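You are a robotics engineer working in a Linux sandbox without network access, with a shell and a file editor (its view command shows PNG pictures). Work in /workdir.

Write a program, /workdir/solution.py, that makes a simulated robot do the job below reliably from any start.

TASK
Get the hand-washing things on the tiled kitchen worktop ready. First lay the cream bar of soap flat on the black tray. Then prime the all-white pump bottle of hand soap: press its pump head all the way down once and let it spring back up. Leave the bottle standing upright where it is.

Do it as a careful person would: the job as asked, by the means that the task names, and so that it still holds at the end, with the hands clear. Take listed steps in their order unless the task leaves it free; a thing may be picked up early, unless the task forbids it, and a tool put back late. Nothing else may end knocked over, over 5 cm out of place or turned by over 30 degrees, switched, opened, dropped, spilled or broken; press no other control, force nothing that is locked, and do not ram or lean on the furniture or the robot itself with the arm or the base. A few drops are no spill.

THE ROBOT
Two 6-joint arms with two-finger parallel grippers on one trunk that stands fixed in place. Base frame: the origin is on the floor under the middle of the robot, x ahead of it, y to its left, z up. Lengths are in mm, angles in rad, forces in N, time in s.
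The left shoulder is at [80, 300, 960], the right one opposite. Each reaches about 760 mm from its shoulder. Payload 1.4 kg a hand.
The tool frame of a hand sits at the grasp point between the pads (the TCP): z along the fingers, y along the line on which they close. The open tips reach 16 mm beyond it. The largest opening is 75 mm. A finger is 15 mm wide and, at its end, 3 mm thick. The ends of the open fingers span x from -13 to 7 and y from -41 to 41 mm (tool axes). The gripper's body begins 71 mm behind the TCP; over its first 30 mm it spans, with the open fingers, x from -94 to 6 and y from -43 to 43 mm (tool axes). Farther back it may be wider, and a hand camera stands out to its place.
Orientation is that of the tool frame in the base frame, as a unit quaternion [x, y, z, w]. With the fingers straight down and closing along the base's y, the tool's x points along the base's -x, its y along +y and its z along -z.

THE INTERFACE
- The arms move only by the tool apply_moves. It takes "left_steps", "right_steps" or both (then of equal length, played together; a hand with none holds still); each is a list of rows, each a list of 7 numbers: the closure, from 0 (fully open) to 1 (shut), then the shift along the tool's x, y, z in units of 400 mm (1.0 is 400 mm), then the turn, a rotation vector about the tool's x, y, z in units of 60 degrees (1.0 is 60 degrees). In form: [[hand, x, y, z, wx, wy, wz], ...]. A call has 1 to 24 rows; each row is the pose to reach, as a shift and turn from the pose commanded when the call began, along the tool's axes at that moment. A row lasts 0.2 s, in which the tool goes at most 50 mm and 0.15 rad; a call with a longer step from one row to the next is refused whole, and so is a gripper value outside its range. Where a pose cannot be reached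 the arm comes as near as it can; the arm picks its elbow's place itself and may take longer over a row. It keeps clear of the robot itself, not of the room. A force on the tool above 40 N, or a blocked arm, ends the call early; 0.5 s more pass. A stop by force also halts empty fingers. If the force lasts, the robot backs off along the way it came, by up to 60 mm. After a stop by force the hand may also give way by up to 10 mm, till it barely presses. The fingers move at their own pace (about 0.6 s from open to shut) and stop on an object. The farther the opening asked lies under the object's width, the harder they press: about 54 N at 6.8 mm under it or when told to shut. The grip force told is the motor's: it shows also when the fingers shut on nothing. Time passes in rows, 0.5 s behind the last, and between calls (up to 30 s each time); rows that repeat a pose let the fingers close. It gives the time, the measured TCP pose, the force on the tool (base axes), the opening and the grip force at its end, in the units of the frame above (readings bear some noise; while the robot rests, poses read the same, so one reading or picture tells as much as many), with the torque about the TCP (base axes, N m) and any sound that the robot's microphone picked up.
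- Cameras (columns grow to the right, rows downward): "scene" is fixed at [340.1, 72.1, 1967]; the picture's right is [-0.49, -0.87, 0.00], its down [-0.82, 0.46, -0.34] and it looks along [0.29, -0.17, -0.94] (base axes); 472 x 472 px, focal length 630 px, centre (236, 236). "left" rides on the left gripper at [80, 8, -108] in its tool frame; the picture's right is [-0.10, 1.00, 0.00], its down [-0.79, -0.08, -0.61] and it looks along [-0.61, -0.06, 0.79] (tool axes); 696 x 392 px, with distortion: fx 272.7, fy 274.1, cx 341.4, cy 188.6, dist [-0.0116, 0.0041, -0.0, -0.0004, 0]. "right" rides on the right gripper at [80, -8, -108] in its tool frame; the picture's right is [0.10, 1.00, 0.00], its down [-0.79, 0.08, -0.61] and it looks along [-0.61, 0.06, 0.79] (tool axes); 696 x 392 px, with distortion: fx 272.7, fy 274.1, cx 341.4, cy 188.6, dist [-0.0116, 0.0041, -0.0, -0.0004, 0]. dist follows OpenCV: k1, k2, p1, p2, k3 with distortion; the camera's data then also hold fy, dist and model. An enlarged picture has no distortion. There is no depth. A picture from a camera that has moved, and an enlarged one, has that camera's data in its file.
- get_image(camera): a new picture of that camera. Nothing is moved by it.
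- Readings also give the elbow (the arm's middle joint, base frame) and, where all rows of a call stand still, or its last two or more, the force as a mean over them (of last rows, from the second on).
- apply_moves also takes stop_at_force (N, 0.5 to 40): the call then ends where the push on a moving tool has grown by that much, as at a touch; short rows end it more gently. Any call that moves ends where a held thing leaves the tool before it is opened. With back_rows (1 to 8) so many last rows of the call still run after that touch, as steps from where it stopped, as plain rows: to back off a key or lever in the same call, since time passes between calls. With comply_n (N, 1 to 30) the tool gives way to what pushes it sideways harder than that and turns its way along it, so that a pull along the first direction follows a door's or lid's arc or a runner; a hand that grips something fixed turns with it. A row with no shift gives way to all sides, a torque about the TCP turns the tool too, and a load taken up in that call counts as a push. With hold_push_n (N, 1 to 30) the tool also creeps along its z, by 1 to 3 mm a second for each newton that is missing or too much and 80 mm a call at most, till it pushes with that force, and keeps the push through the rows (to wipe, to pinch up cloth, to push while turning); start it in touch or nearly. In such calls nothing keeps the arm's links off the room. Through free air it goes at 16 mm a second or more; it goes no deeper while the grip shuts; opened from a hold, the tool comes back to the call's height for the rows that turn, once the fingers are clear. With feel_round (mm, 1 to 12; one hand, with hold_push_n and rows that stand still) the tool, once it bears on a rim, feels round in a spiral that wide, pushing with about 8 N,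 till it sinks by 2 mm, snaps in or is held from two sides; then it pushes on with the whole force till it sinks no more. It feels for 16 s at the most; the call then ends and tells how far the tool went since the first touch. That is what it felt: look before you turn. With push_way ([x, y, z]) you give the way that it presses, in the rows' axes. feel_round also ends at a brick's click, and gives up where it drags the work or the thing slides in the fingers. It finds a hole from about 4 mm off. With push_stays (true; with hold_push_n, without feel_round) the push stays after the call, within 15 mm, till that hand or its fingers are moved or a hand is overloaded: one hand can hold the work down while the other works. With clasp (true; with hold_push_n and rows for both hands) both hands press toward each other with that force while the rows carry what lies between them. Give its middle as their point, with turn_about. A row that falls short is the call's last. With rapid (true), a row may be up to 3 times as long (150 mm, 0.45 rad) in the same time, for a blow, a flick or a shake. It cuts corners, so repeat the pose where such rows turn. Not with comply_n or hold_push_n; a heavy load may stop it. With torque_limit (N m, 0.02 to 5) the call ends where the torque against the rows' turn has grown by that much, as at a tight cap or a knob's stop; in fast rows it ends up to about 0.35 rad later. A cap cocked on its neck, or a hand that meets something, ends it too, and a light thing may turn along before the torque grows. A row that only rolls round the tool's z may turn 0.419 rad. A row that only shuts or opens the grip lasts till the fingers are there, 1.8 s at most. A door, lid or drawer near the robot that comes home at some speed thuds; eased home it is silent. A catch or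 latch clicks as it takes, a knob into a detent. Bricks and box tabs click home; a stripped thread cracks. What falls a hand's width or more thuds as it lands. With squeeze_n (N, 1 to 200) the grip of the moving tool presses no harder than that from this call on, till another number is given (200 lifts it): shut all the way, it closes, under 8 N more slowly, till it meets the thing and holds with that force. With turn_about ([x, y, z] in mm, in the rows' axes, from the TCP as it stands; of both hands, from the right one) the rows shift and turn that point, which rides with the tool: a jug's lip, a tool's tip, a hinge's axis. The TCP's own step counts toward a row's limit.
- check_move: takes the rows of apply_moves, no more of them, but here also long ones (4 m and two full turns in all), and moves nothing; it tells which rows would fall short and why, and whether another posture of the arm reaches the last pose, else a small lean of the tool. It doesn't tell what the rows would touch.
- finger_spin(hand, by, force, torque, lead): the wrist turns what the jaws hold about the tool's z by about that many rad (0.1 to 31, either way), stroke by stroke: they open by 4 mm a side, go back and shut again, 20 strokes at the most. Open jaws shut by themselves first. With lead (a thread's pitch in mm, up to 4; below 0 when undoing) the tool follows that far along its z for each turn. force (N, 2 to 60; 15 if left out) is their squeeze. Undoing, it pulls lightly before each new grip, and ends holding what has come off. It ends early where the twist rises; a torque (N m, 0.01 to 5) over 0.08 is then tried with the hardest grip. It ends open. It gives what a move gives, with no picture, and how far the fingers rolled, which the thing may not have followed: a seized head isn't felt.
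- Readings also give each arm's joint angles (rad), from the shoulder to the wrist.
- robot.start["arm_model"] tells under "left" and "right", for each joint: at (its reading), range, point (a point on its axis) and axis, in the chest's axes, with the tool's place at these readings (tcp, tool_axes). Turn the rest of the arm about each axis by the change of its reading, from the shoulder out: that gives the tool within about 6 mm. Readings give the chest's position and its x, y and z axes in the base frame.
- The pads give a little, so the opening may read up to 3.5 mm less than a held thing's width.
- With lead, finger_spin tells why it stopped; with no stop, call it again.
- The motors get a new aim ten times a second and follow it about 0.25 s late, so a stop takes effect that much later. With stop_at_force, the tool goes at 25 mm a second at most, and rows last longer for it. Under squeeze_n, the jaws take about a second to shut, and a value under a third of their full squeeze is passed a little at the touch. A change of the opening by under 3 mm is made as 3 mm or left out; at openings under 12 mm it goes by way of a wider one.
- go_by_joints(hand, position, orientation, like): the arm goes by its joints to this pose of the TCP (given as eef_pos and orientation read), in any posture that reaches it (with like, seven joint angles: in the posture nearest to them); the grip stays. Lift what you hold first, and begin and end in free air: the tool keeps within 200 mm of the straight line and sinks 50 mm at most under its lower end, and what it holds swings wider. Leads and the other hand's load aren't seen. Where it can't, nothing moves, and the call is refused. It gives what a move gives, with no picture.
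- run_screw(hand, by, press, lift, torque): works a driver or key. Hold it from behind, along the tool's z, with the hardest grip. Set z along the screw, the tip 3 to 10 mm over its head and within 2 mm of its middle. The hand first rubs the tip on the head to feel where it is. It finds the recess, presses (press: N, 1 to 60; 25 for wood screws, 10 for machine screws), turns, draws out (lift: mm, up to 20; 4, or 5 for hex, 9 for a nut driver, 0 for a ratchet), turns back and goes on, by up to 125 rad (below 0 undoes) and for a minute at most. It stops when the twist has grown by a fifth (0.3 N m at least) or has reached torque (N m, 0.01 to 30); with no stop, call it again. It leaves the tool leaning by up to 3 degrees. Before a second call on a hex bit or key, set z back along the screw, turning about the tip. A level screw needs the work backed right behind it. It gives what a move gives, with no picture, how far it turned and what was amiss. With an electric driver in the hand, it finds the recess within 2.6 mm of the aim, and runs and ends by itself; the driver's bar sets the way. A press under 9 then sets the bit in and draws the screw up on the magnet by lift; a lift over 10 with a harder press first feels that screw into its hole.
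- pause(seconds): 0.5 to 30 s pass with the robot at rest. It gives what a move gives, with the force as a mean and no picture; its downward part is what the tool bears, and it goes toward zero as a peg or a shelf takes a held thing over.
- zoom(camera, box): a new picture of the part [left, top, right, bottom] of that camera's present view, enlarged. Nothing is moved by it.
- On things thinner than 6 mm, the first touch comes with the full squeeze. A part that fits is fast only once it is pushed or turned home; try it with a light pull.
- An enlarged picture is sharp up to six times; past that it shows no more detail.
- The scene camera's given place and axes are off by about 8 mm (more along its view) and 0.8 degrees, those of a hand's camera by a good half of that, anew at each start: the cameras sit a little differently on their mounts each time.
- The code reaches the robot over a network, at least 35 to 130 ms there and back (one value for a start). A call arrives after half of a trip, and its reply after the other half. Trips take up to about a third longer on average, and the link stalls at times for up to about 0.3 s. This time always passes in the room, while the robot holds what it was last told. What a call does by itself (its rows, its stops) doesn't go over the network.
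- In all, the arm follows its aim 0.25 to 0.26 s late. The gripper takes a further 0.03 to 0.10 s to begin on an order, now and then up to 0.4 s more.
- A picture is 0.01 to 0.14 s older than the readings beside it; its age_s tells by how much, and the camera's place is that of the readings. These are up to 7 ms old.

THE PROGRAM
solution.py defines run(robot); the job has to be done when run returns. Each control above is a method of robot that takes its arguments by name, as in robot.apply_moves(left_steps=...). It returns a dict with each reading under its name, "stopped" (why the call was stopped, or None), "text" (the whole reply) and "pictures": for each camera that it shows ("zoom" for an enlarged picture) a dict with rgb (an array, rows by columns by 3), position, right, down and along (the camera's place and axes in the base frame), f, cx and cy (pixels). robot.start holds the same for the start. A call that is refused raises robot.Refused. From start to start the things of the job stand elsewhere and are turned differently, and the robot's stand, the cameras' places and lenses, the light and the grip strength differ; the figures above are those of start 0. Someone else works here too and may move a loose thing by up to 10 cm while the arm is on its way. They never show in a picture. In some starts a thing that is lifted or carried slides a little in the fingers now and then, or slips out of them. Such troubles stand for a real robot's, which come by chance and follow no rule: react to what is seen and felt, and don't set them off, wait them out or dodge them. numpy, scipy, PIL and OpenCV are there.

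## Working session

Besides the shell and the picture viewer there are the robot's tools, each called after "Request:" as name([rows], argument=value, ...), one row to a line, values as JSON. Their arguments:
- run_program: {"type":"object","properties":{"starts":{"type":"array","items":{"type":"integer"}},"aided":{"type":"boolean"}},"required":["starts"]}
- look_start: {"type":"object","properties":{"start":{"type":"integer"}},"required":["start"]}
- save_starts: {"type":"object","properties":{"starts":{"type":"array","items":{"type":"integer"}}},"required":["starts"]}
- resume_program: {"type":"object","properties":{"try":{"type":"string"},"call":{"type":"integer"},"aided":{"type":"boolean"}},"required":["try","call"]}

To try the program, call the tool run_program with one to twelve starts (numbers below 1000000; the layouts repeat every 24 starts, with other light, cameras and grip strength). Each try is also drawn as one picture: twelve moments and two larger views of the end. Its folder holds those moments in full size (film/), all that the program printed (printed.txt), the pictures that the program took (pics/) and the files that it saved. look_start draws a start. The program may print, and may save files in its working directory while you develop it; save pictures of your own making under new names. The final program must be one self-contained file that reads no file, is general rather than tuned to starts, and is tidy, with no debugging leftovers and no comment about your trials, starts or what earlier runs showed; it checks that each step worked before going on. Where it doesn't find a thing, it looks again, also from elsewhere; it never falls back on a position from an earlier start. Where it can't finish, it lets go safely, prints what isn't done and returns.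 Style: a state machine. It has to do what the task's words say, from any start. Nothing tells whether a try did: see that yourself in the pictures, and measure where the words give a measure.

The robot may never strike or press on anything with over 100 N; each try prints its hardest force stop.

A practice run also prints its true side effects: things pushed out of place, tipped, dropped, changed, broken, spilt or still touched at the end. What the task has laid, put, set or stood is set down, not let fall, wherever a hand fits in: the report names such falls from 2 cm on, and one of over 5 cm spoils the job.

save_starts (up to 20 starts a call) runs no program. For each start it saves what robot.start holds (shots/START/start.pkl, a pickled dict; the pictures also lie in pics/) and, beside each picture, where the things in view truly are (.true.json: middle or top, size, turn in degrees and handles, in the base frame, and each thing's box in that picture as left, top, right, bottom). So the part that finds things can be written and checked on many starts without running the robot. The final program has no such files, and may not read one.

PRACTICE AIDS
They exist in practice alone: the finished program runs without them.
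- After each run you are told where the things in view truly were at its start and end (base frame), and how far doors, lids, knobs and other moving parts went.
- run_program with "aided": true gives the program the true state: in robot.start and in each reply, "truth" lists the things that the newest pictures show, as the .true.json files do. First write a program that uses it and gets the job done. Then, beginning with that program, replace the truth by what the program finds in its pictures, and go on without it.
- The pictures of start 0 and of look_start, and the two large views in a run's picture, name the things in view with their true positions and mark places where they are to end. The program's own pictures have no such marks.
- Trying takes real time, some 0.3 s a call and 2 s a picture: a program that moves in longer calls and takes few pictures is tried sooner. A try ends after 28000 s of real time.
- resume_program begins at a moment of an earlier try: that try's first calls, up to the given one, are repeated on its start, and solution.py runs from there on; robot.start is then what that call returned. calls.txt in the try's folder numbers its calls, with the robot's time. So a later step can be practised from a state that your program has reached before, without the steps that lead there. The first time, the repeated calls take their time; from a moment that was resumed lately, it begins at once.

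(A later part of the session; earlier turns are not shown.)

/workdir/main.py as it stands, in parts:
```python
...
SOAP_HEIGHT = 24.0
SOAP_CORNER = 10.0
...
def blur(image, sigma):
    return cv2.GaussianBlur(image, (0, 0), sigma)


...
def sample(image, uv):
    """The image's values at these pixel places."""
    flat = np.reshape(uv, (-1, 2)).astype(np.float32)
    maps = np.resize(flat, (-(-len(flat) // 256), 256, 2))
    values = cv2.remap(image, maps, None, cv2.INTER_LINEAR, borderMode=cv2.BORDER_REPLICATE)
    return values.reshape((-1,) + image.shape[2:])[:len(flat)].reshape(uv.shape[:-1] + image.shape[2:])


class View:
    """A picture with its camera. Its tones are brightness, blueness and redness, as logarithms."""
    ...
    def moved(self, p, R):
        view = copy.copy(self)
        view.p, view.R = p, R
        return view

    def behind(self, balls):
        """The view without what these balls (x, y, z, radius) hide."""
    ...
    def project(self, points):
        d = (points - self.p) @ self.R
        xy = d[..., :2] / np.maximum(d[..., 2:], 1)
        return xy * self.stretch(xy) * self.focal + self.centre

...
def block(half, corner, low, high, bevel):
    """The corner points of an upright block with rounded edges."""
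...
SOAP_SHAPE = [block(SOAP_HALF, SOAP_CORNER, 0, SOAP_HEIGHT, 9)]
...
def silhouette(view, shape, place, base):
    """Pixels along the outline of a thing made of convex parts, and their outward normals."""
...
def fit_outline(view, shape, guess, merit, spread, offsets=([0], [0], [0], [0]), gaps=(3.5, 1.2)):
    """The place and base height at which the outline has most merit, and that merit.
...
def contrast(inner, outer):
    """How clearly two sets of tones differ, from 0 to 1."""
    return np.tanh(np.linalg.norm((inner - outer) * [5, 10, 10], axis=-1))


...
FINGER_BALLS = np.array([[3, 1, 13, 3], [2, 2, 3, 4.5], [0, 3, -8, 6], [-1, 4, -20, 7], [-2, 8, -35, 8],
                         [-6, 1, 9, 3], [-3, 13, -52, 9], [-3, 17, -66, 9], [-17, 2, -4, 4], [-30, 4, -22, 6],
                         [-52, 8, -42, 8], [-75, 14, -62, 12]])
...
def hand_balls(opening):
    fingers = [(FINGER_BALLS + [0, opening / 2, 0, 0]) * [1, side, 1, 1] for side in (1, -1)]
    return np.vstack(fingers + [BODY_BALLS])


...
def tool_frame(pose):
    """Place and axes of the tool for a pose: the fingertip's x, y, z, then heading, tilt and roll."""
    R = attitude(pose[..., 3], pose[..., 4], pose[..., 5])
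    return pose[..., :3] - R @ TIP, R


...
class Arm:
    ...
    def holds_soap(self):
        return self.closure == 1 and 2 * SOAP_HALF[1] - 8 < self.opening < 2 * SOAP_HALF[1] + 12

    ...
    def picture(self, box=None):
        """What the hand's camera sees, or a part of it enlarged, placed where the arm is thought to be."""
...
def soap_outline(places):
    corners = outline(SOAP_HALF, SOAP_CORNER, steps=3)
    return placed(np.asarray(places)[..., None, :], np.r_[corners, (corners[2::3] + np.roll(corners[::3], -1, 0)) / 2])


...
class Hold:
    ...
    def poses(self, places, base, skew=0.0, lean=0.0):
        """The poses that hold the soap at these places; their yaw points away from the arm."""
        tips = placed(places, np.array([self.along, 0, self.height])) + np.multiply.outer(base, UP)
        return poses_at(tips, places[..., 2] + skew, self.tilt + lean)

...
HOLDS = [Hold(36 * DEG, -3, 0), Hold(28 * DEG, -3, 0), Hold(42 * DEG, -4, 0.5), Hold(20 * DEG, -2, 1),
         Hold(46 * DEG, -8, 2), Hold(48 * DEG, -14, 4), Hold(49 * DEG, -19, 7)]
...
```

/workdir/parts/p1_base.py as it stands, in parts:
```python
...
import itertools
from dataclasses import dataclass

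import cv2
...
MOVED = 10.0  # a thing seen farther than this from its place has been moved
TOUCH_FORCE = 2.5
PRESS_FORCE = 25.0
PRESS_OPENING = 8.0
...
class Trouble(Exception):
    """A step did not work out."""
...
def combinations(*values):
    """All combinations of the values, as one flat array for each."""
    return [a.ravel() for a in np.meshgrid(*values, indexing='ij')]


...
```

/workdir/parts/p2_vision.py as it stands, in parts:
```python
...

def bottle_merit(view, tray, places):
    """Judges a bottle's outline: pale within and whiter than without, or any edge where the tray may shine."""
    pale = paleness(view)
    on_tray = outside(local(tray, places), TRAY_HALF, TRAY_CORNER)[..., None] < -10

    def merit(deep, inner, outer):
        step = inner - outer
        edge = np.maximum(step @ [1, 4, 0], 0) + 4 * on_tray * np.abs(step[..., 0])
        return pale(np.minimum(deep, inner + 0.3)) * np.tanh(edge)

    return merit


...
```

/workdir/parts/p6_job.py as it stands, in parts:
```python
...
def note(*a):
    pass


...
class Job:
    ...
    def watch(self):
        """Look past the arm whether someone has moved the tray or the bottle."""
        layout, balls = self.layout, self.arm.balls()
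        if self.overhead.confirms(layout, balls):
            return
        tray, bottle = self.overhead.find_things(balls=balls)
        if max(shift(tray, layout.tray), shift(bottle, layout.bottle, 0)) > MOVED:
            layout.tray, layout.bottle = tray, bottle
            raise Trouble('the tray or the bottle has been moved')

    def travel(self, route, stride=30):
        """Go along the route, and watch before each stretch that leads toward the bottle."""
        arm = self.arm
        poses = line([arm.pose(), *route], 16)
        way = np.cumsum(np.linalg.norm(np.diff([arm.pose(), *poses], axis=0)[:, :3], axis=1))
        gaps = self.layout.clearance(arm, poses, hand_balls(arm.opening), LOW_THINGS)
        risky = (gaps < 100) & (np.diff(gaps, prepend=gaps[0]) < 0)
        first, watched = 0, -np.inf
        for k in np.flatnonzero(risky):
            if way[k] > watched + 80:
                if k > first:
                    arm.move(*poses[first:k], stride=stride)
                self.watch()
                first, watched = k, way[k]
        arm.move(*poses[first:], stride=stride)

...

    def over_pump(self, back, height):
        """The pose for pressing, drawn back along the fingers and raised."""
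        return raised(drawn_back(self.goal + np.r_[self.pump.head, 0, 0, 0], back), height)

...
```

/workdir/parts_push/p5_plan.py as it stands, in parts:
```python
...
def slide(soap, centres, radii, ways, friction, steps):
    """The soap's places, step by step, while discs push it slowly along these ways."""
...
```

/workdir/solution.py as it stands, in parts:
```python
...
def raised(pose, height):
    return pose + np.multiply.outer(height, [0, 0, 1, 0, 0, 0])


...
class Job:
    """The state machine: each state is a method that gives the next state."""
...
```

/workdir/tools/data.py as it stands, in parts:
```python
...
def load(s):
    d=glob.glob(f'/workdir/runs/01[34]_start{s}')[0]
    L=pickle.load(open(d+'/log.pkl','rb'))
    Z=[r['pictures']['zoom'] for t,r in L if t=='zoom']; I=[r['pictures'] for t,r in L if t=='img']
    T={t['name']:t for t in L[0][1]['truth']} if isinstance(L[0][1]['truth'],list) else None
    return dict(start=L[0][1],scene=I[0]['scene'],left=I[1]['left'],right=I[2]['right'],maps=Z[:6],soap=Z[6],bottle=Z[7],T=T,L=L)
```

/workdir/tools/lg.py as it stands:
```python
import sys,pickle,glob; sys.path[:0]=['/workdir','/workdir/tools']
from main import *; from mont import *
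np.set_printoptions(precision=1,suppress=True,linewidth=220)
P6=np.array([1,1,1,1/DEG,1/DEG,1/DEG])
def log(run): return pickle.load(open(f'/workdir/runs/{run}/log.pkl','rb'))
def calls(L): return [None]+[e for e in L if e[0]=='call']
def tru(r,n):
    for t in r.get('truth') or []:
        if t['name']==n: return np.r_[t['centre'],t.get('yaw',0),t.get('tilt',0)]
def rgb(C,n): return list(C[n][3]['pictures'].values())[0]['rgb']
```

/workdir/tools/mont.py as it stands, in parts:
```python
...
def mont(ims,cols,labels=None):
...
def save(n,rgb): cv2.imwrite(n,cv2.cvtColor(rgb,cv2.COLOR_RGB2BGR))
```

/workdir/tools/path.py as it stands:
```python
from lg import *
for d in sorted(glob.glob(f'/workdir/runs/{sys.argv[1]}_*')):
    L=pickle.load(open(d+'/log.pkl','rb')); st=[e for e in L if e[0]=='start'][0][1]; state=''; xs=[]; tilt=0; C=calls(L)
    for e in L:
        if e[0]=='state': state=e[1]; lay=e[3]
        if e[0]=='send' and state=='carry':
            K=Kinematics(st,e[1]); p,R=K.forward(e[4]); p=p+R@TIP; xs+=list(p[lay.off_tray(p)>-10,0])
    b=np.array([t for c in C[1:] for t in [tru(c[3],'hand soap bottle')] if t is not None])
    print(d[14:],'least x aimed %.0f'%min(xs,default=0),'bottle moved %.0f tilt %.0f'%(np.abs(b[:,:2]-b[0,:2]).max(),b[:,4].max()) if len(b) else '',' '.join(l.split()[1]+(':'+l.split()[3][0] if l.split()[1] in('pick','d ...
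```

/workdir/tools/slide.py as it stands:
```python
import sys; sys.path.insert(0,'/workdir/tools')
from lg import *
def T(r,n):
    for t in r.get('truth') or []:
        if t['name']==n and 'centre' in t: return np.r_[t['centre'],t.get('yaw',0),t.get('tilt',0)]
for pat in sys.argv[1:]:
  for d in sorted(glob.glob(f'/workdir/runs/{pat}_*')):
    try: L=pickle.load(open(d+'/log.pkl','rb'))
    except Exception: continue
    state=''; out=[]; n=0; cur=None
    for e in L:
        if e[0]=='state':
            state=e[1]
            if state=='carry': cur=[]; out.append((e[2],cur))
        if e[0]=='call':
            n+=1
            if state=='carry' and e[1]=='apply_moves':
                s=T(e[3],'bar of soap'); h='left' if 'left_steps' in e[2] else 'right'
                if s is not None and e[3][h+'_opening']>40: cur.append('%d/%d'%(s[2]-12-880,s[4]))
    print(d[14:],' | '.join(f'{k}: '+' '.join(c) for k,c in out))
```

```bash
cd /workdir; cat > tools/held_fit.py <<'E'
import sys; sys.path.insert(0,'/workdir/tools')
from lg import *
S=pickle.load(open('/workdir/view/held.pkl','rb'))
def view_of(s,extra=0):
    hold=min(HOLDS,key=lambda h:abs(h.tilt-s['tilt']))
    p,R=tool_frame(hold.poses(np.zeros(3),extra))
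    v=View(s['pic']).moved(p+R@s['cp'],R@s['cR'])
    f=hand_balls(s['opening'])[:2*len(FINGER_BALLS)]
    return v,v.behind(np.c_[p+f[:,:3]@R.T,f[:,3]]),hold
def fit_held(view,mode):
    def merit(deep,inner,outer):
        odd=(inner-np.median(inner,0))[:,1:]
        if mode==0: return contrast(inner,outer)
        if mode==1: return contrast(inner,outer)-np.tanh((odd**2).sum(-1)/0.15**2)
        if mode==2: return contrast(inner,outer)-np.tanh((odd**2).sum(-1)/0.15**2)-0.5*contrast(deep*[0.3,1,1],inner*[0.3,1,1])
        if mode==3: return contrast(inner,outer)-contrast(deep*[0.3,1,1],inner*[0.3,1,1])
    return fit_outline(view,SOAP_SHAPE,np.zeros(4),merit,(4,1.5,0,2),([0],[0],[0],np.arange(-24,9,2.0)),(2.0,1.0))
if __name__=='__main__':
  for masked in (0,1):
    for mode in range(4):
        E=[]
        for s in S:
            v=view_of(s); place,base,m=fit_held(v[masked],mode)
            E.append((5-base-(s['pose'][2]-s['soap'][2]+12),m,place[0],5-base))
        E=np.array(E); bad=np.flatnonzero(np.abs(E[:,0])>5)
        print(masked,mode,'median %.1f sd %.1f'%(np.median(E[:,0]),E[np.abs(E[:,0])<=5,0].std()),'merit',np.percentile(E[:,1],[0,5,50]).round(2).tolist(),'bad',[(int(k),round(E[k,0]),round(float(E[k,1]),2)) for k in bad])
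E
time python3 tools/held_fit.py
```

```text
0 0 median 0.7 sd 1.8 merit [0.74, 0.79, 0.92] bad [(3, 8, 0.79), (19, -5, 0.84), (55, 8, 0.96), (83, 9, 0.76), (91, -23, 0.81)]
0 1 median 0.8 sd 1.9 merit [0.41, 0.49, 0.67] bad [(2, 5, 0.67), (3, 8, 0.41), (13, 7, 0.78), (15, 6, 0.84), (17, 8, 0.69), (25, 9, 0.7), (27, 8, 0.75), (37, 9, 0.63), (40, 8, 0.69), (55, 8, 0.67), (57, 5, 0.81), (69, 7, 0.76), (74, 8, 0.63), (83, 9, 0.6), (91, -27, 0.55), (92, 5, 0.77), (95, 9, 0.51), (98, 7, 0.78)]
0 2 median 1.7 sd 1.9 merit [0.12, 0.23, 0.42] bad [(2, 7, 0.55), (3, 8, 0.21), (5, 6, 0.13), (8, 7, 0.53), (13, 9, 0.55), (14, 11, 0.5), (15, 7, 0.57), (16, 6, 0.64), (17, 7, 0.28), (23, 9, 0.57), (25, 10, 0.52), (27, 8, 0.56), (29, 6, 0.35), (37, 9, 0.48), (38, 29, 0.48), (45, 5, 0.44), (47, 5, 0.57), (51, 5, 0.45), (55, 8, 0.41), (57, 6, 0.6), (60, 8, 0.54), (63, -9, 0.24), (65, -6, 0.12), (69, 8, 0.62), (83, 10, 0.41), (90, -30, 0.3), (91, -27, 0.32), (92, 6, 0.56), (95, 10, 0.28), (98, 8, 0.56)]
0 3 median 1.6 sd 1.9 merit [0.14, 0.21, 0.4] bad [(3, -9, 0.26), (5, -6, 0.25), (7, 20, 0.32), (9, 6, 0.27), (13, 10, 0.4), (15, 12, 0.32), (16, 5, 0.35), (17, 7, 0.27), (18, 10, 0.21), (19, 12, 0.15), (23, 13, 0.24), (27, 6, 0.38), (36, 5, 0.31), (41, 9, 0.36), (45, -9, 0.19), (47, -6, 0.22), (50, -11, 0.31), (52, 6, 0.51), (55, 9, 0.47), (57, -10, 0.3), (68, 5, 0.57), (70, -12, 0.32), (72, 7, 0.43), (77, 5, 0.34), (83, 10, 0.42), (86, 5, 0.31), (91, -25, 0.31), (92, 6, 0.4), (94, 8, 0.22), (98, -5, 0.21), (99, 16, 0.36)]
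1 0 median 0.7 sd 1.9 merit [0.66, 0.76, 0.91] bad [(19, -6, 0.82), (39, -5, 0.92), (55, 8, 0.95), (83, 10, 0.69), (91, -26, 0.78)]
1 1 median 0.8 sd 2.3 merit [0.32, 0.43, 0.66] bad [(0, 8, 0.42), (3, 7, 0.43), (5, -7, 0.38), (7, 5, 0.82), (13, 7, 0.77), (15, 6, 0.85), (17, 7, 0.62), (19, -13, 0.32), (21, 7, 0.72), (23, 5, 0.85), (25, 8, 0.71), (27, 6, 0.74), (38, 7, 0.43), (40, 6, 0.63), (55, 8, 0.66), (63, -6, 0.58), (74, 8, 0.62), (82, -6, 0.55), (83, 11, 0.49), (91, -27, 0.6), (98, 5, 0.72)]
1 2 median 1.8 sd 2.3 merit [0.12, 0.15, 0.41] bad [(2, -7, 0.34), (5, -8, 0.15), (7, 6, 0.58), (13, 9, 0.53), (14, 10, 0.54), (15, 8, 0.58), (17, 7, 0.23), (19, -14, 0.18), (21, -7, 0.18), (23, 8, 0.58), (25, 8, 0.48), (27, 7, 0.53), (29, 6, 0.36), (36, 5, 0.65), (37, 9, 0.52), (38, 12, 0.42), (40, 8, 0.4), (41, -7, 0.28), (47, 5, 0.57), (49, 6, 0.52), (55, 8, 0.41), (57, 6, 0.61), (60, 6, 0.5), (63, -10, 0.29), (65, -9, 0.12), (69, 8, 0.61), (78, -10, 0.13), (83, 10, 0.33), (90, -32, 0.48), (91, -29, 0.28), (92, 6, 0.54), (98, 8, 0.55)]
1 3 median 1.0 sd 2.1 merit [0.13, 0.23, 0.39] bad [(3, -11, 0.28), (5, -8, 0.32), (6, -7, 0.33), (7, 18, 0.32), (9, 17, 0.24), (11, -8, 0.28), (13, 7, 0.27), (15, 6, 0.36), (16, 6, 0.39), (17, -6, 0.29), (18, 9, 0.24), (21, -7, 0.35), (22, -5, 0.25), (23, -9, 0.41), (25, -8, 0.13), (27, 7, 0.41), (28, -10, 0.17), (29, -11, 0.32), (36, 5, 0.33), (37, 5, 0.28), (45, -10, 0.23), (47, -8, 0.23), (49, 6, 0.36), (50, -11, 0.35), (52, 5, 0.48), (55, 9, 0.5), (56, -6, 0.33), (57, -10, 0.27), (65, -10, 0.24), (68, 5, 0.57), (77, 5, 0.33), (83, 9, 0.39), (85, -10, 0.34), (88, -7, 0.39), (89, -5, 0.41), (91, -12, 0.28), (92, 6, 0.38), (93, -8, 0.23)]
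real	0m40.599s
user	0m40.654s
sys	0m0.076s
```

```bash
cd /workdir; cat > /tmp/v.py <<'E'
import sys; sys.path.insert(0,'/workdir/tools')
from held_fit import *
ims=[];lab=[]
for k in (90,91,3,19,55,83,39,5):
    s=S[k]; v=view_of(s)[0]; place,base,m=fit_held(v,0)
    im=cv2.resize(np.ascontiguousarray(s['pic']['rgb']),None,fx=2,fy=2)
    for pl,b,col in ((place,base,(255,0,0)),(np.zeros(3),5-(s['pose'][2]-s['soap'][2]+12),(0,255,0))):
        for u in silhouette(v,SOAP_SHAPE,pl,b)[0]: cv2.circle(im,tuple((u*2+0.5).round().astype(int).tolist()),1,col,-1)
    ims.append(im[150:500,480:930]); lab.append(f"{k} {s['run']} t{s['soap'][4]}")
save('/workdir/view/held.png',mont(ims,4,lab))
E
python3 /tmp/v.py
```

```text
(no output)
```

View /workdir/view/held.png

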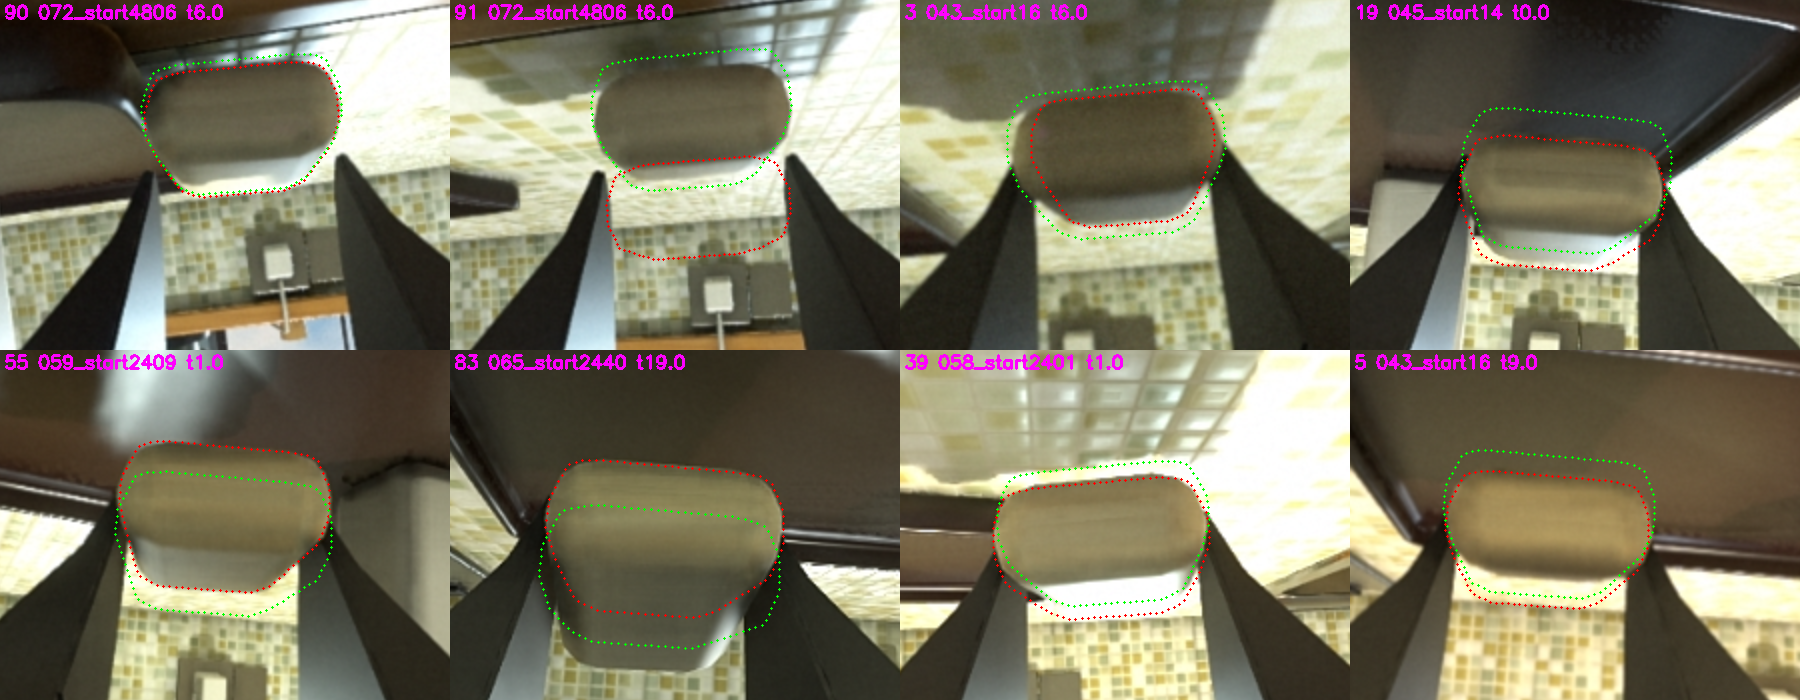

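```bash
cd /workdir; cat > tools/held_fit2.py <<'E'
import sys; sys.path.insert(0,'/workdir/tools')
from held_fit import *
END=[block(np.array([10.5,24.0]),SOAP_CORNER,0,SOAP_HEIGHT,9)-[27,0,0]]
FACE=np.dstack(np.broadcast_arrays(-36.0,np.arange(-16.0,17)[:,None],np.arange(5.0,20)))
def scores(view,shape,gap=1.2):
    scale=view.scale(np.zeros(3)); tones=blur(view.tones,gap*scale/1.5); out=[]
    for base in np.arange(-26,9):
        best=None
        for x,y in itertools.product((-5,0,5),(-1.5,0,1.5)):
            uv,n=silhouette(view,shape,np.array([x,y,0.0]),base)
            inner,outer=(sample(tones,uv+k*gap*scale*n) for k in (-1,1))
            face=sample(tones,view.project(FACE+[x,y,base])).reshape(-1,3)
            r=(contrast(inner,outer).mean(),*face.std(0),*face.mean(0))
            if best is None or r[0]>best[0]: best=r
        out.append(best)
    return np.array(out)
if __name__=='__main__':
    bases=np.arange(-26,9)
    T=np.array([s['pose'][2]-s['soap'][2]+12 for s in S])
    for name,shape in (('whole',SOAP_SHAPE),('end',END)):
        A=np.array([scores(view_of(s)[0],shape) for s in S]); np.save(f'/workdir/view/held_{name}.npy',A)
        for wb,wc,wl in [(0,0,0),(0.5,0,0),(0,3,0),(0,6,0),(0,0,0.5),(0.5,3,0.5),(0,4,0.5),(0,4,1)]:
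            sc=A[...,0]-wb*A[...,1]-wc*(A[...,2]+A[...,3])-wl*np.clip(A[...,4]-5.2,0,1)
            h=5-bases[sc.argmax(1)]; E=h-T
            margin=np.array([c.max()-c[np.abs(np.arange(len(c))-c.argmax())>7].max() for c in sc])
            print(name,wb,wc,wl,'med %.1f sd %.1f'%(np.median(E),E[np.abs(E)<=6].std()),'margin',np.percentile(margin,[0,5,50]).round(2).tolist(),margin[90:92].round(2).tolist(),[(int(k),round(E[k])) for k in np.flatnonzero(np.abs(E)>6)])
        k=np.clip(np.round(5-T+26).astype(int),0,34); F=A[np.arange(len(S)),k]
        np.set_printoptions(precision=2); print(np.percentile(F,[0,5,50,95,100],axis=0))
E
time python3 tools/held_fit2.py
```

```text
whole 0 0 0 med 0.2 sd 1.8 margin [0.04, 0.16, 0.29] [0.23, 0.04] [(55, 7), (83, 9), (91, -25)]
whole 0.5 0 0 med 0.2 sd 1.9 margin [0.01, 0.19, 0.34] [0.31, 0.01] [(55, 8), (83, 9)]
whole 0 3 0 med 0.2 sd 1.9 margin [0.06, 0.25, 0.49] [0.39, 0.06] [(55, 8), (83, 9)]
whole 0 6 0 med 0.3 sd 1.9 margin [0.16, 0.31, 0.63] [0.47, 0.16] [(55, 8), (83, 10)]
whole 0 0 0.5 med 0.2 sd 1.9 margin [0.02, 0.16, 0.29] [0.23, 0.02] [(55, 7), (83, 9)]
whole 0.5 3 0.5 med 0.2 sd 1.8 margin [0.17, 0.28, 0.55] [0.39, 0.18] [(55, 8), (83, 9)]
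whole 0 4 0.5 med 0.2 sd 1.8 margin [0.16, 0.28, 0.54] [0.41, 0.16] [(55, 8), (83, 9)]
whole 0 4 1 med 0.2 sd 1.8 margin [0.21, 0.28, 0.54] [0.41, 0.21] [(55, 8), (83, 9)]
[[ 0.5   0.02  0.01  0.    4.31 -0.5  -0.  ]
 [ 0.66  0.04  0.01  0.    4.38 -0.45  0.01]
 [ 0.85  0.1   0.02  0.01  4.64 -0.35  0.07]
 [ 0.94  0.24  0.05  0.03  4.96 -0.27  0.12]
 [ 0.96  0.39  0.12  0.04  5.01 -0.18  0.14]]
end 0 0 0 med 0.3 sd 1.9 margin [0.06, 0.14, 0.31] [0.2, 0.16] [(55, 7), (83, 9)]
end 0.5 0 0 med 0.3 sd 1.9 margin [0.06, 0.16, 0.35] [0.22, 0.21] [(55, 7), (83, 9)]
end 0 3 0 med 0.4 sd 1.9 margin [0.07, 0.25, 0.47] [0.3, 0.26] [(55, 9), (83, 10)]
end 0 6 0 med 0.4 sd 2.0 margin [0.06, 0.3, 0.59] [0.38, 0.36] [(55, 8), (83, 10)]
end 0 0 0.5 med 0.3 sd 1.9 margin [0.06, 0.14, 0.31] [0.2, 0.23] [(55, 7), (83, 9)]
end 0.5 3 0.5 med 0.3 sd 1.9 margin [0.06, 0.28, 0.5] [0.3, 0.38] [(55, 8), (83, 9)]
end 0 4 0.5 med 0.4 sd 2.0 margin [0.07, 0.29, 0.52] [0.32, 0.37] [(55, 8), (83, 10)]
end 0 4 1 med 0.4 sd 2.0 margin [0.07, 0.29, 0.52] [0.32, 0.42] [(55, 8), (83, 10)]
[[ 0.48  0.02  0.01  0.    4.31 -0.49 -0.  ]
 [ 0.6   0.04  0.01  0.    4.38 -0.45  0.01]
 [ 0.86  0.1   0.02  0.01  4.64 -0.35  0.07]
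 [ 0.96  0.24  0.05  0.03  4.96 -0.27  0.12]
 [ 0.98  0.39  0.12  0.04  5.01 -0.18  0.14]]
real	0m15.574s
user	0m15.637s
sys	0m0.104s
```

```bash
cd /workdir; cp -r parts parts_v2a; python3 - <<'E'
import re
def sub(f,a,b):
    s=open(f).read(); assert s.count(a)==1,(f,a,s.count(a)); open(f,'w').write(s.replace(a,b))
sub('parts/p1_base.py','from dataclasses import dataclass\n','from dataclasses import dataclass, replace\n')
sub('parts/p1_base.py','TOUCH_FORCE = 2.5\n','SLID = 5.0  # soap seen to hang lower than its hold by more than this has slid in the fingers\nTOUCH_FORCE = 2.5\n')
sub('parts/p2_vision.py','''def bottle_merit(view, tray, places):''','''def fit_held_soap(view):
    """How far below the origin the soap's underside is, seen end on: a clear outline round an even, matt face."""
    scale = view.scale(np.zeros(3))
    tones = blur(view.tones, 0.8 * scale)
    end = np.transpose(combinations([-36], np.arange(-16, 17), np.arange(5, 20)))

    def merit(offset):
        uv, normals = silhouette(view, SOAP_SHAPE, offset * [1, 1, 0], offset[2])
        inner, outer = (sample(tones, uv + side * 1.2 * scale * normals) for side in (-1, 1))
        face = sample(tones, view.project(end + offset))
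        return contrast(inner, outer).mean() - 4 * face[:, 1:].std(0).sum() - max(face[:, 0].mean() - 5.2, 0)

    return -max(np.transpose(combinations([-5, 0, 5], [-1.5, 0, 1.5], np.arange(-28, 5))), key=merit)[2]


def bottle_merit(view, tray, places):''')
sub('parts/p6_job.py','''        """Look past the arm whether someone has moved the tray or the bottle."""
        layout, balls = self.layout, self.arm.balls()
''','''        """See whether held soap has slid, and past the arm whether the tray or the bottle has been moved."""
        layout, balls = self.layout, self.arm.balls()
        if self.arm.holds_soap():
            self.sight_hold()
''')
sub('parts/p6_job.py','''        """Go along the route, and watch before each stretch that leads toward the bottle."""
''','''        """Go along the route; watch before each stretch toward the bottle, and before the soap crosses the rim."""
''')
sub('parts/p6_job.py','''        first, watched = 0, -np.inf
        for k in np.flatnonzero(risky):
            if way[k] > watched + 80:
''','''        at_rim = np.zeros(len(poses), bool)
        if arm.holds_soap():
            off_tray = self.layout.off_tray(soap_outline(poses[:, [0, 1, 3]])).min(-1) + self.hold.along
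            at_rim[1:] = (off_tray[:-1] > 10) & (off_tray[1:] <= 10)
        first, watched = 0, -np.inf
        for k in np.flatnonzero(risky | at_rim):
            if way[k] > watched + (20 if at_rim[k] else 80):
''')
sub('parts/p6_job.py','''    def over_pump(self, back, height):''','''    def sight_hold(self):
        """See in the hand's camera how low the soap hangs; if it has slid, the hand has to stay that much higher."""
        arm, hold = self.arm, self.hold
        p, R = tool_frame(hold.poses(np.zeros(3), -hold.height))
        height = fit_held_soap(arm.picture().moved(p + R @ arm.camera_place, R @ arm.first_view.R))
        note('hang', height, hold.height)
        if height > hold.height + SLID:
            self.hold = replace(hold, height=height)
            raise Trouble('the soap has slid in the fingers')

    def over_pump(self, back, height):''')
E
sh build.sh; cat > /tmp/v.py <<'E'
import sys,time; sys.path.insert(0,'/workdir/tools')
from held_fit import *
t=time.time()
H=np.array([fit_held_soap(view_of(s,-5.0)[0]) for s in S]); print((time.time()-t)/len(S))
T=np.array([s['pose'][2]-s['soap'][2]+12 for s in S])
print(np.sort(H)); print([(int(k),H[k],round(T[k]),S[k]['soap'][4]) for k in np.flatnonzero(H>9)])
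E
python3 /tmp/v.py
```

```text
0.07087031126022339
[ 1.  1.  1.  2.  2.  2.  3.  3.  3.  3.  3.  3.  3.  3.  3.  4.  4.  4.  4.  4.  4.  4.  4.  4.  4.  4.  4.  5.  5.  5.  5.  5.  5.  5.  5.  5.  5.  5.  5.  5.  5.  5.  5.  5.  6.  6.  6.  6.  6.  6.  6.  6.  6.  6.
  6.  6.  6.  6.  6.  6.  6.  6.  6.  6.  6.  6.  6.  6.  6.  6.  6.  7.  7.  7.  7.  7.  7.  7.  7.  7.  7.  7.  7.  7.  7.  7.  7.  7.  7.  7.  8.  8.  8.  8.  8.  8.  9. 10. 24. 24.]
[(84, np.float64(10.0), 9, np.float64(2.0)), (90, np.float64(24.0), 24, np.float64(6.0)), (91, np.float64(24.0), 25, np.float64(6.0))]
```

```bash
cd /workdir; cat > exp_slide.py <<'E'
"""Practice only: grip higher than the program thinks, as after a slide."""
import numpy as np, dev, main
def run(robot):
    soap=[t for t in robot.start['truth'] if t['name']=='bar of soap']
    natural=soap and abs(soap[0]['centre'][0]-663)<2 and abs(soap[0]['centre'][1]-4)<2
    f=main.Job.pick; rng=np.random.default_rng(int(robot.start['pictures']['scene']['rgb'].sum())%1000)
    def pick(s):
        if not natural:
            h=float(rng.choice([8,11,14])); dev.say('   HIDDEN',h); s.goal=main.raised(s.goal,h)
        return f(s)
    main.Job.pick=pick
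    dev.run(robot)
E
printf "import sys\nsys.path.insert(0,'/workdir')\nimport exp_slide\ndef run(robot):\n    exp_slide.run(robot)\n" > solution.py
```

```text
(no output)
```

Request:
run_program(starts=[4806,4800,4803,4811,4815,4819], aided=true)

```text
start 4806: the program ran to its end; ended at 180 s after 158 calls; force stops 0; side effects: none; picture: runs/073_start4806/film.png
truly, at the start (base frame, mm): bar of soap middle [663.0, 4.0, 892.0], turned -63.0 degrees; hand soap pump middle [589.0, -179.0, 1051.0], slid to -0.0 (shut 0.0, open 13.0); left burner knob middle [507.0, -430.0, 780.0], turned to -0.0 degrees (shut 0.0, open 150.0); hand soap bottle middle [580.0, -178.0, 958.0], turned 85.0 degrees; rear burner knob middle [507.0, -430.0, 700.0], turned to -0.0 degrees (shut 0.0, open 150.0); lacquer tray middle [630.0, -183.0, 890.0], turned 175.0 degrees; chopstick drawer middle [702.0, -61.0, 767.0], slid to 0.0 (shut 0.0, open 400.0); right sink cupboard door middle [523.0, 448.0, 505.0], turned to 0.0 degrees (shut 0.0, open 100.0); fish grill drawer middle [602.0, -655.0, 704.0], slid to 0.0 (shut 0.0, open 320.0)
truly, at the end (base frame, mm): bar of soap middle [539.0, -118.0, 898.0], turned -1.0 degrees; hand soap pump middle [589.0, -179.0, 1051.0], slid to -0.0 (shut 0.0, open 13.0); left burner knob middle [507.0, -430.0, 780.0], turned to -0.0 degrees (shut 0.0, open 150.0); hand soap bottle middle [581.0, -178.0, 958.0], turned 85.0 degrees; lacquer tray middle [630.0, -183.0, 890.0], turned 175.0 degrees; rear burner knob middle [507.0, -430.0, 700.0], turned to -0.0 degrees (shut 0.0, open 150.0)
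truly, parts that move: hand soap pump slides from 0 (shut) to 13 (open) mm: -0 at the start, -0 to 1.9 on the way, -0 at the end; left burner knob turns from 0 (shut) to 150 (open) degrees: -0 at the start, -0 to -0 on the way, -0 at the end; rear burner knob turns from 0 (shut) to 150 (open) degrees: -0 at the start, -0 to -0 on the way, -0 at the end; chopstick drawer slides from 0 (shut) to 400 (open) mm: 0 at the start, 0 to 0 on the way, 0 at the end; right sink cupboard door turns from 0 (shut) to 100 (open) degrees: 0 at the start, 0 to 0 on the way, 0 at the end; fish grill drawer slides from 0 (shut) to 320 (open) mm: 0 at the start, 0 to 0 on the way, 0 at the end

start 4800: the program ran to its end; ended at 190 s after 158 calls; force stops 0; side effects: none; picture: runs/073_start4800/film.png
truly, at the start (base frame, mm): bar of soap middle [654.0, 75.0, 892.0], turned -56.0 degrees; tea tray top [729.0, -204.0, 885.0], turned 86.0 degrees; hand soap pump middle [732.0, -162.0, 1050.0], slid to -0.0 (shut 0.0, open 13.0); left burner knob middle [507.0, -430.0, 780.0], turned to -0.0 degrees (shut 0.0, open 150.0); rear burner knob middle [507.0, -430.0, 700.0], turned to -0.0 degrees (shut 0.0, open 150.0); lacquer tray middle [729.0, -204.0, 889.0], turned 86.0 degrees; hand soap bottle middle [732.0, -154.0, 957.0], turned -3.0 degrees; chopstick drawer middle [702.0, -61.0, 767.0], slid to 0.0 (shut 0.0, open 400.0); right sink cupboard door middle [523.0, 448.0, 505.0], turned to 0.0 degrees (shut 0.0, open 100.0); fish grill drawer middle [602.0, -655.0, 704.0], slid to 0.0 (shut 0.0, open 320.0)
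truly, at the end (base frame, mm): bar of soap middle [686.0, -305.0, 897.0], turned 0.0 degrees; tea tray top [729.0, -204.0, 885.0], turned 86.0 degrees; hand soap pump middle [732.0, -162.0, 1050.0], slid to -0.0 (shut 0.0, open 13.0); left burner knob middle [507.0, -430.0, 780.0], turned to -0.0 degrees (shut 0.0, open 150.0); lacquer tray middle [729.0, -204.0, 889.0], turned 86.0 degrees; hand soap bottle middle [733.0, -154.0, 957.0], turned -4.0 degrees
truly, parts that move: hand soap pump slides from 0 (shut) to 13 (open) mm: -0 at the start, -0 to 1.3 on the way, -0 at the end; left burner knob turns from 0 (shut) to 150 (open) degrees: -0 at the start, -0 to -0 on the way, -0 at the end; rear burner knob turns from 0 (shut) to 150 (open) degrees: -0 at the start, -0 to -0 on the way, -0 at the end; chopstick drawer slides from 0 (shut) to 400 (open) mm: 0 at the start, 0 to 0 on the way, 0 at the end; right sink cupboard door turns from 0 (shut) to 100 (open) degrees: 0 at the start, 0 to 0 on the way, 0 at the end; fish grill drawer slides from 0 (shut) to 320 (open) mm: 0 at the start, 0 to 0 on the way, 0 at the end
carry: the soap has slid in the fingers
carry: the soap has slid in the fingers

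start 4803: the program ran to its end; ended at 215 s after 174 calls; force stops 0; side effects: none; picture: runs/073_start4803/film.png
truly, at the start (base frame, mm): bar of soap middle [633.0, 73.0, 892.0], turned 159.0 degrees; tea tray top [655.0, -214.0, 885.0], turned -99.0 degrees; hand soap pump middle [648.0, -255.0, 1050.0], slid to -0.0 (shut 0.0, open 13.0); left burner knob middle [507.0, -430.0, 780.0], turned to 0.0 degrees (shut 0.0, open 150.0); rear burner knob middle [507.0, -430.0, 700.0], turned to -0.0 degrees (shut 0.0, open 150.0); hand soap bottle middle [647.0, -263.0, 957.0], turned 171.0 degrees; lacquer tray middle [655.0, -214.0, 889.0], turned -99.0 degrees; chopstick drawer middle [702.0, -61.0, 767.0], slid to 0.0 (shut 0.0, open 400.0); right sink cupboard door middle [523.0, 448.0, 505.0], turned to 0.0 degrees (shut 0.0, open 100.0)
truly, at the end (base frame, mm): bar of soap middle [643.0, -115.0, 897.0], turned 177.0 degrees; tea tray top [655.0, -214.0, 885.0], turned -99.0 degrees; hand soap pump middle [649.0, -255.0, 1050.0], slid to -0.0 (shut 0.0, open 13.0); left burner knob middle [507.0, -430.0, 780.0], turned to 0.0 degrees (shut 0.0, open 150.0); hand soap bottle middle [647.0, -263.0, 957.0], turned 171.0 degrees; lacquer tray middle [655.0, -214.0, 889.0], turned -99.0 degrees; rear burner knob middle [507.0, -430.0, 700.0], turned to -0.0 degrees (shut 0.0, open 150.0)
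truly, parts that move: hand soap pump slides from 0 (shut) to 13 (open) mm: -0 at the start, -0 to 2.5 on the way, -0 at the end; left burner knob turns from 0 (shut) to 150 (open) degrees: 0 at the start, 0 to 0 on the way, 0 at the end; rear burner knob turns from 0 (shut) to 150 (open) degrees: -0 at the start, -0 to -0 on the way, -0 at the end; chopstick drawer slides from 0 (shut) to 400 (open) mm: 0 at the start, 0 to 0 on the way, 0 at the end; right sink cupboard door turns from 0 (shut) to 100 (open) degrees: 0 at the start, 0 to 0 on the way, 0 at the end; fish grill drawer slides from 0 (shut) to 320 (open) mm: 0 at the start, 0 to 0 on the way, 0 at the end
pick: the soap has been moved
carry: the soap has slid in the fingers
carry: the soap has slid in the fingers

start 4811: the program ran to its end; ended at 345 s after 277 calls; force stops 0; side effects: none; picture: runs/073_start4811/film.png
truly, at the start (base frame, mm): bar of soap middle [679.0, 39.0, 892.0], turned 127.0 degrees; tea tray top [636.0, -213.0, 886.0], turned -6.0 degrees; hand soap pump middle [678.0, -218.0, 1051.0], slid to -0.0 (shut 0.0, open 13.0); left burner knob middle [507.0, -430.0, 780.0], turned to 0.0 degrees (shut 0.0, open 150.0); rear burner knob middle [507.0, -430.0, 700.0], turned to 0.0 degrees (shut 0.0, open 150.0); lacquer tray middle [636.0, -213.0, 890.0], turned -6.0 degrees; hand soap bottle middle [686.0, -219.0, 957.0], turned -96.0 degrees; chopstick drawer middle [702.0, -61.0, 767.0], slid to 0.0 (shut 0.0, open 400.0); right sink cupboard door middle [523.0, 448.0, 505.0], turned to 0.0 degrees (shut 0.0, open 100.0); fish grill drawer middle [602.0, -655.0, 704.0], slid to 0.0 (shut 0.0, open 320.0)
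truly, at the end (base frame, mm): bar of soap middle [569.0, -158.0, 898.0], turned 166.0 degrees; tea tray top [636.0, -213.0, 886.0], turned -6.0 degrees; hand soap pump middle [678.0, -218.0, 1051.0], slid to -0.0 (shut 0.0, open 13.0); left burner knob middle [507.0, -430.0, 780.0], turned to 0.0 degrees (shut 0.0, open 150.0); lacquer tray middle [636.0, -213.0, 890.0], turned -6.0 degrees; rear burner knob middle [507.0, -430.0, 700.0], turned to 0.0 degrees (shut 0.0, open 150.0); hand soap bottle middle [686.0, -219.0, 957.0], turned -96.0 degrees
truly, parts that move: hand soap pump slides from 0 (shut) to 13 (open) mm: -0 at the start, -0 to 1.8 on the way, -0 at the end; left burner knob turns from 0 (shut) to 150 (open) degrees: 0 at the start, 0 to 0 on the way, 0 at the end; rear burner knob turns from 0 (shut) to 150 (open) degrees: 0 at the start, 0 to 0 on the way, 0 at the end; chopstick drawer slides from 0 (shut) to 400 (open) mm: 0 at the start, 0 to 0 on the way, 0 at the end; right sink cupboard door turns from 0 (shut) to 100 (open) degrees: 0 at the start, 0 to 0 on the way, 0 at the end; fish grill drawer slides from 0 (shut) to 320 (open) mm: 0 at the start, 0 to 0 on the way, 0 at the end
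drag: the left arm stopped in row 8 (left hand): the arm was blocked (hand on something outside); the commanded pose is now the measured one
carry: the left arm stopped in row 9 (left hand): the held thing left the tool; the commanded pose is now the measured one
pick: the soap has been moved
carry: the left arm stopped in row 8 (left hand): the held thing left the tool; the commanded pose is now the measured one
carry: the soap has slid in the fingers
carry: the soap has slid in the fingers

start 4815: the program ran to its end; ended at 171 s after 151 calls; force stops 0; side effects: none; picture: runs/073_start4815/film.png
truly, at the start (base frame, mm): bar of soap middle [587.0, 75.0, 892.0], turned 114.0 degrees; tea tray top [742.0, -166.0, 885.0], turned 110.0 degrees; hand soap pump middle [728.0, -127.0, 1050.0], slid to -0.0 (shut 0.0, open 13.0); left burner knob middle [507.0, -480.0, 780.0], turned to 0.0 degrees (shut 0.0, open 150.0); rear burner knob middle [507.0, -480.0, 700.0], turned to -0.0 degrees (shut 0.0, open 150.0); lacquer tray middle [742.0, -166.0, 889.0], turned 110.0 degrees; chopstick drawer middle [702.0, -111.0, 767.0], slid to 0.0 (shut 0.0, open 400.0); hand soap bottle middle [725.0, -119.0, 957.0], turned 20.0 degrees; right sink cupboard door middle [523.0, 398.0, 505.0], turned to 0.0 degrees (shut 0.0, open 100.0)
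truly, at the end (base frame, mm): bar of soap middle [733.0, -221.0, 897.0], turned -161.0 degrees; tea tray top [742.0, -166.0, 885.0], turned 110.0 degrees; hand soap pump middle [728.0, -127.0, 1050.0], slid to -0.0 (shut 0.0, open 13.0); left burner knob middle [507.0, -480.0, 780.0], turned to 0.0 degrees (shut 0.0, open 150.0); rear burner knob middle [507.0, -480.0, 700.0], turned to -0.0 degrees (shut 0.0, open 150.0); hand soap bottle middle [725.0, -119.0, 957.0], turned 20.0 degrees; lacquer tray middle [742.0, -166.0, 889.0], turned 110.0 degrees
truly, parts that move: hand soap pump slides from 0 (shut) to 13 (open) mm: -0 at the start, -0 to 1.6 on the way, -0 at the end; left burner knob turns from 0 (shut) to 150 (open) degrees: 0 at the start, 0 to 0 on the way, 0 at the end; rear burner knob turns from 0 (shut) to 150 (open) degrees: -0 at the start, -0 to -0 on the way, -0 at the end; chopstick drawer slides from 0 (shut) to 400 (open) mm: 0 at the start, 0 to 0 on the way, 0 at the end; right sink cupboard door turns from 0 (shut) to 100 (open) degrees: 0 at the start, 0 to 0 on the way, 0 at the end
carry: the soap has slid in the fingers
carry: the soap has slid in the fingers

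start 4819: the program ran to its end; ended at 132 s after 121 calls; force stops 0; side effects: none; picture: runs/073_start4819/film.png
truly, at the start (base frame, mm): bar of soap middle [681.0, 184.0, 894.0], turned -147.0 degrees; tea tray top [659.0, -89.0, 886.0], turned 153.0 degrees; hand soap pump middle [622.0, -70.0, 1051.0], slid to -0.0 (shut 0.0, open 13.0); left burner knob middle [507.0, -430.0, 780.0], turned to 0.0 degrees (shut 0.0, open 150.0); rear burner knob middle [507.0, -430.0, 700.0], turned to 0.0 degrees (shut 0.0, open 150.0); hand soap bottle middle [615.0, -67.0, 958.0], turned 63.0 degrees; lacquer tray middle [659.0, -89.0, 890.0], turned 153.0 degrees; chopstick drawer middle [702.0, -61.0, 767.0], slid to 0.0 (shut 0.0, open 400.0); right sink cupboard door middle [523.0, 448.0, 505.0], turned to 0.0 degrees (shut 0.0, open 100.0); fish grill drawer middle [602.0, -655.0, 704.0], slid to 0.0 (shut 0.0, open 320.0)
truly, at the end (base frame, mm): bar of soap middle [610.0, 0.0, 898.0], turned 152.0 degrees; tea tray top [659.0, -89.0, 886.0], turned 153.0 degrees; hand soap pump middle [622.0, -70.0, 1051.0], slid to -0.0 (shut 0.0, open 13.0); left burner knob middle [507.0, -430.0, 780.0], turned to 0.0 degrees (shut 0.0, open 150.0); rear burner knob middle [507.0, -430.0, 700.0], turned to 0.0 degrees (shut 0.0, open 150.0); hand soap bottle middle [615.0, -67.0, 958.0], turned 63.0 degrees; lacquer tray middle [659.0, -89.0, 890.0], turned 153.0 degrees
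truly, parts that move: hand soap pump slides from 0 (shut) to 13 (open) mm: -0 at the start, -0 to 2.2 on the way, -0 at the end; left burner knob turns from 0 (shut) to 150 (open) degrees: 0 at the start, 0 to 0 on the way, 0 at the end; rear burner knob turns from 0 (shut) to 150 (open) degrees: 0 at the start, 0 to 0 on the way, 0 at the end; chopstick drawer slides from 0 (shut) to 400 (open) mm: 0 at the start, 0 to 0 on the way, 0 at the end; right sink cupboard door turns from 0 (shut) to 100 (open) degrees: 0 at the start, 0 to 0 on the way, 0 at the end; fish grill drawer slides from 0 (shut) to 320 (open) mm: 0 at the start, 0 to 0 on the way, 0 at the end
carry: the soap has slid in the fingers
```

```bash
cd /workdir; python3 tools/slide.py 073; for s in 4806 4800 4803 4811 4815 4819; do echo $s $(grep -E 'HIDDEN|hang|TROUBLE| put \[' runs/073_start$s/trace.txt | tr -s ' ' | cut -c1-60 | tr '\n' ';'); done; python3 tools/path.py 073
```

```text
073_start4800 52: 21/0 | 56: 30/0 31/1 30/1 | 88: 8/1 16/1 | 94: 35/1 34/1 33/1 36/0 32/1 31/0
073_start4803 71: 18/0 | 75: 33/1 34/1 | 110: 20/0 25/0 | 117: 27/1 36/0 33/0 31/1 31/1
073_start4806 100: 32/0 31/1 33/2 32/4 32/4
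073_start4811 79:  | 152:  | 175: 12/1 19/1 | 182: 31/2 33/1 | 214: 22/0 | 218: 34/1 35/1 34/4 35/4
073_start4815 52: 18/0 | 56: 33/0 37/1 36/0 | 85: 19/0 | 89: 28/0 27/0 28/0 30/0 30/0 32/0
073_start4819 60: 22/2 | 64: 32/2 35/2 29/2 37/2 37/2
4806 102 hang 6.0 5.0; 105 hang 6.0 5.0; 108 hang 6.0 5.0; 111 hang 6.0 5.0; 116 hang 6.0 5.0; 118 put [ 5.4 -2. 2.3 -0.3 2. -1.3];
4800 HIDDEN 11.0; 54 hang 17.0 5.0; TROUBLE the soap has slid in the fingers; 58 hang 18.0 17.0; 65 hang 18.0 17.0; 67 put [ 1.8 -0.4 -1. -0.2 1.1 -0.2]; HIDDEN 14.0; 91 hang 19.0 5.0; TROUBLE the soap has slid in the fingers; 96 hang 20.0 19.0; 99 hang 19.0 19.0; 102 hang 19.0 19.0; 105 hang 20.0 19.0; 108 hang 19.0 19.0; 113 hang 19.0 19.0; 115 put [ 1.9 -0.2 -0.9 0.2 1.5 -0.1];
4803 HIDDEN 11.0; TROUBLE the soap has been moved; HIDDEN 11.0; 73 hang 17.0 5.0; TROUBLE the soap has slid in the fingers; 77 hang 17.0 17.0; 84 hang 16.0 17.0; 86 put [ 1. -0.9 -0.9 -0.3 0.7 -0.4]; HIDDEN 8.0; 113 hang 14.0 5.0; TROUBLE the soap has slid in the fingers; 120 hang 14.0 14.0; 123 hang 15.0 14.0; 126 hang 15.0 14.0; 132 hang 14.0 14.0; 134 put [5.2 1.2 0.1 0.6 2. 0.9];
4811 TROUBLE the left arm stopped in row 8 (left hand): the arm ; HIDDEN 14.0; TROUBLE the left arm stopped in row 9 (left hand): the held; HIDDEN 8.0; TROUBLE the soap has been moved; HIDDEN 14.0; TROUBLE the left arm stopped in row 8 (left hand): the held; HIDDEN 11.0; 178 hang 16.0 5.0; TROUBLE the soap has slid in the fingers; 184 hang 15.0 16.0; 189 hang 16.0 16.0; 191 put [ 5.4 0.7 -0.8 -0.3 1.8 -1. ]; HIDDEN 11.0; 216 hang 14.0 5.0; TROUBLE the soap has slid in the fingers; 220 hang 14.0 14.0; 223 hang 14.0 14.0; 226 hang 15.0 14.0; 234 hang 14.0 14.0; 236 put [7.5 1.9 0.8 0.7 2.1 1.6];
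4815 HIDDEN 14.0; 54 hang 23.0 5.0; TROUBLE the soap has slid in the fingers; 58 hang 23.0 23.0; 64 hang 22.0 23.0; 66 put [ 1.3 -0.6 -2.8 -0.5 0.7 -0.7]; HIDDEN 11.0; 87 hang 13.0 5.0; TROUBLE the soap has slid in the fingers; 91 hang 15.0 13.0; 94 hang 15.0 13.0; 97 hang 16.0 13.0; 100 hang 16.0 13.0; 103 hang 16.0 13.0; 111 hang 16.0 13.0; 113 put [ 8.3 0.9 8.4 -0.5 3.3 -0.5];
4819 HIDDEN 11.0; 62 hang 14.0 5.0; TROUBLE the soap has slid in the fingers; 66 hang 14.0 14.0; 69 hang 14.0 14.0; 72 hang 13.0 14.0; 75 hang 15.0 14.0; 81 hang 15.0 14.0; 83 put [ 3. 0.3 -0.5 0.2 1.5 0. ];
073_start4800 least x aimed 558 bottle moved 1 tilt 0 pick:l carry recover carry put pick:r carry recover carry put aim touch press:r
073_start4803 least x aimed 558 bottle moved 0 tilt 0 pick:l recover pick:l carry recover carry put pick:r carry recover carry put aim touch press:r
073_start4806 least x aimed 540 bottle moved 1 tilt 0 drag:l pick:l carry put aim touch press:r
073_start4811 least x aimed 549 bottle moved 0 tilt 0 drag:l recover pick:l carry recover pick:l recover drag:r pick:l carry recover pick:l carry recover carry put pick:r carry recover carry put aim touch press:r
073_start4815 least x aimed 562 bottle moved 0 tilt 0 pick:l carry recover carry put pick:r carry recover carry put aim touch press:r
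073_start4819 least x aimed 592 bottle moved 0 tilt 0 pick:l carry recover carry put aim touch press:r
```

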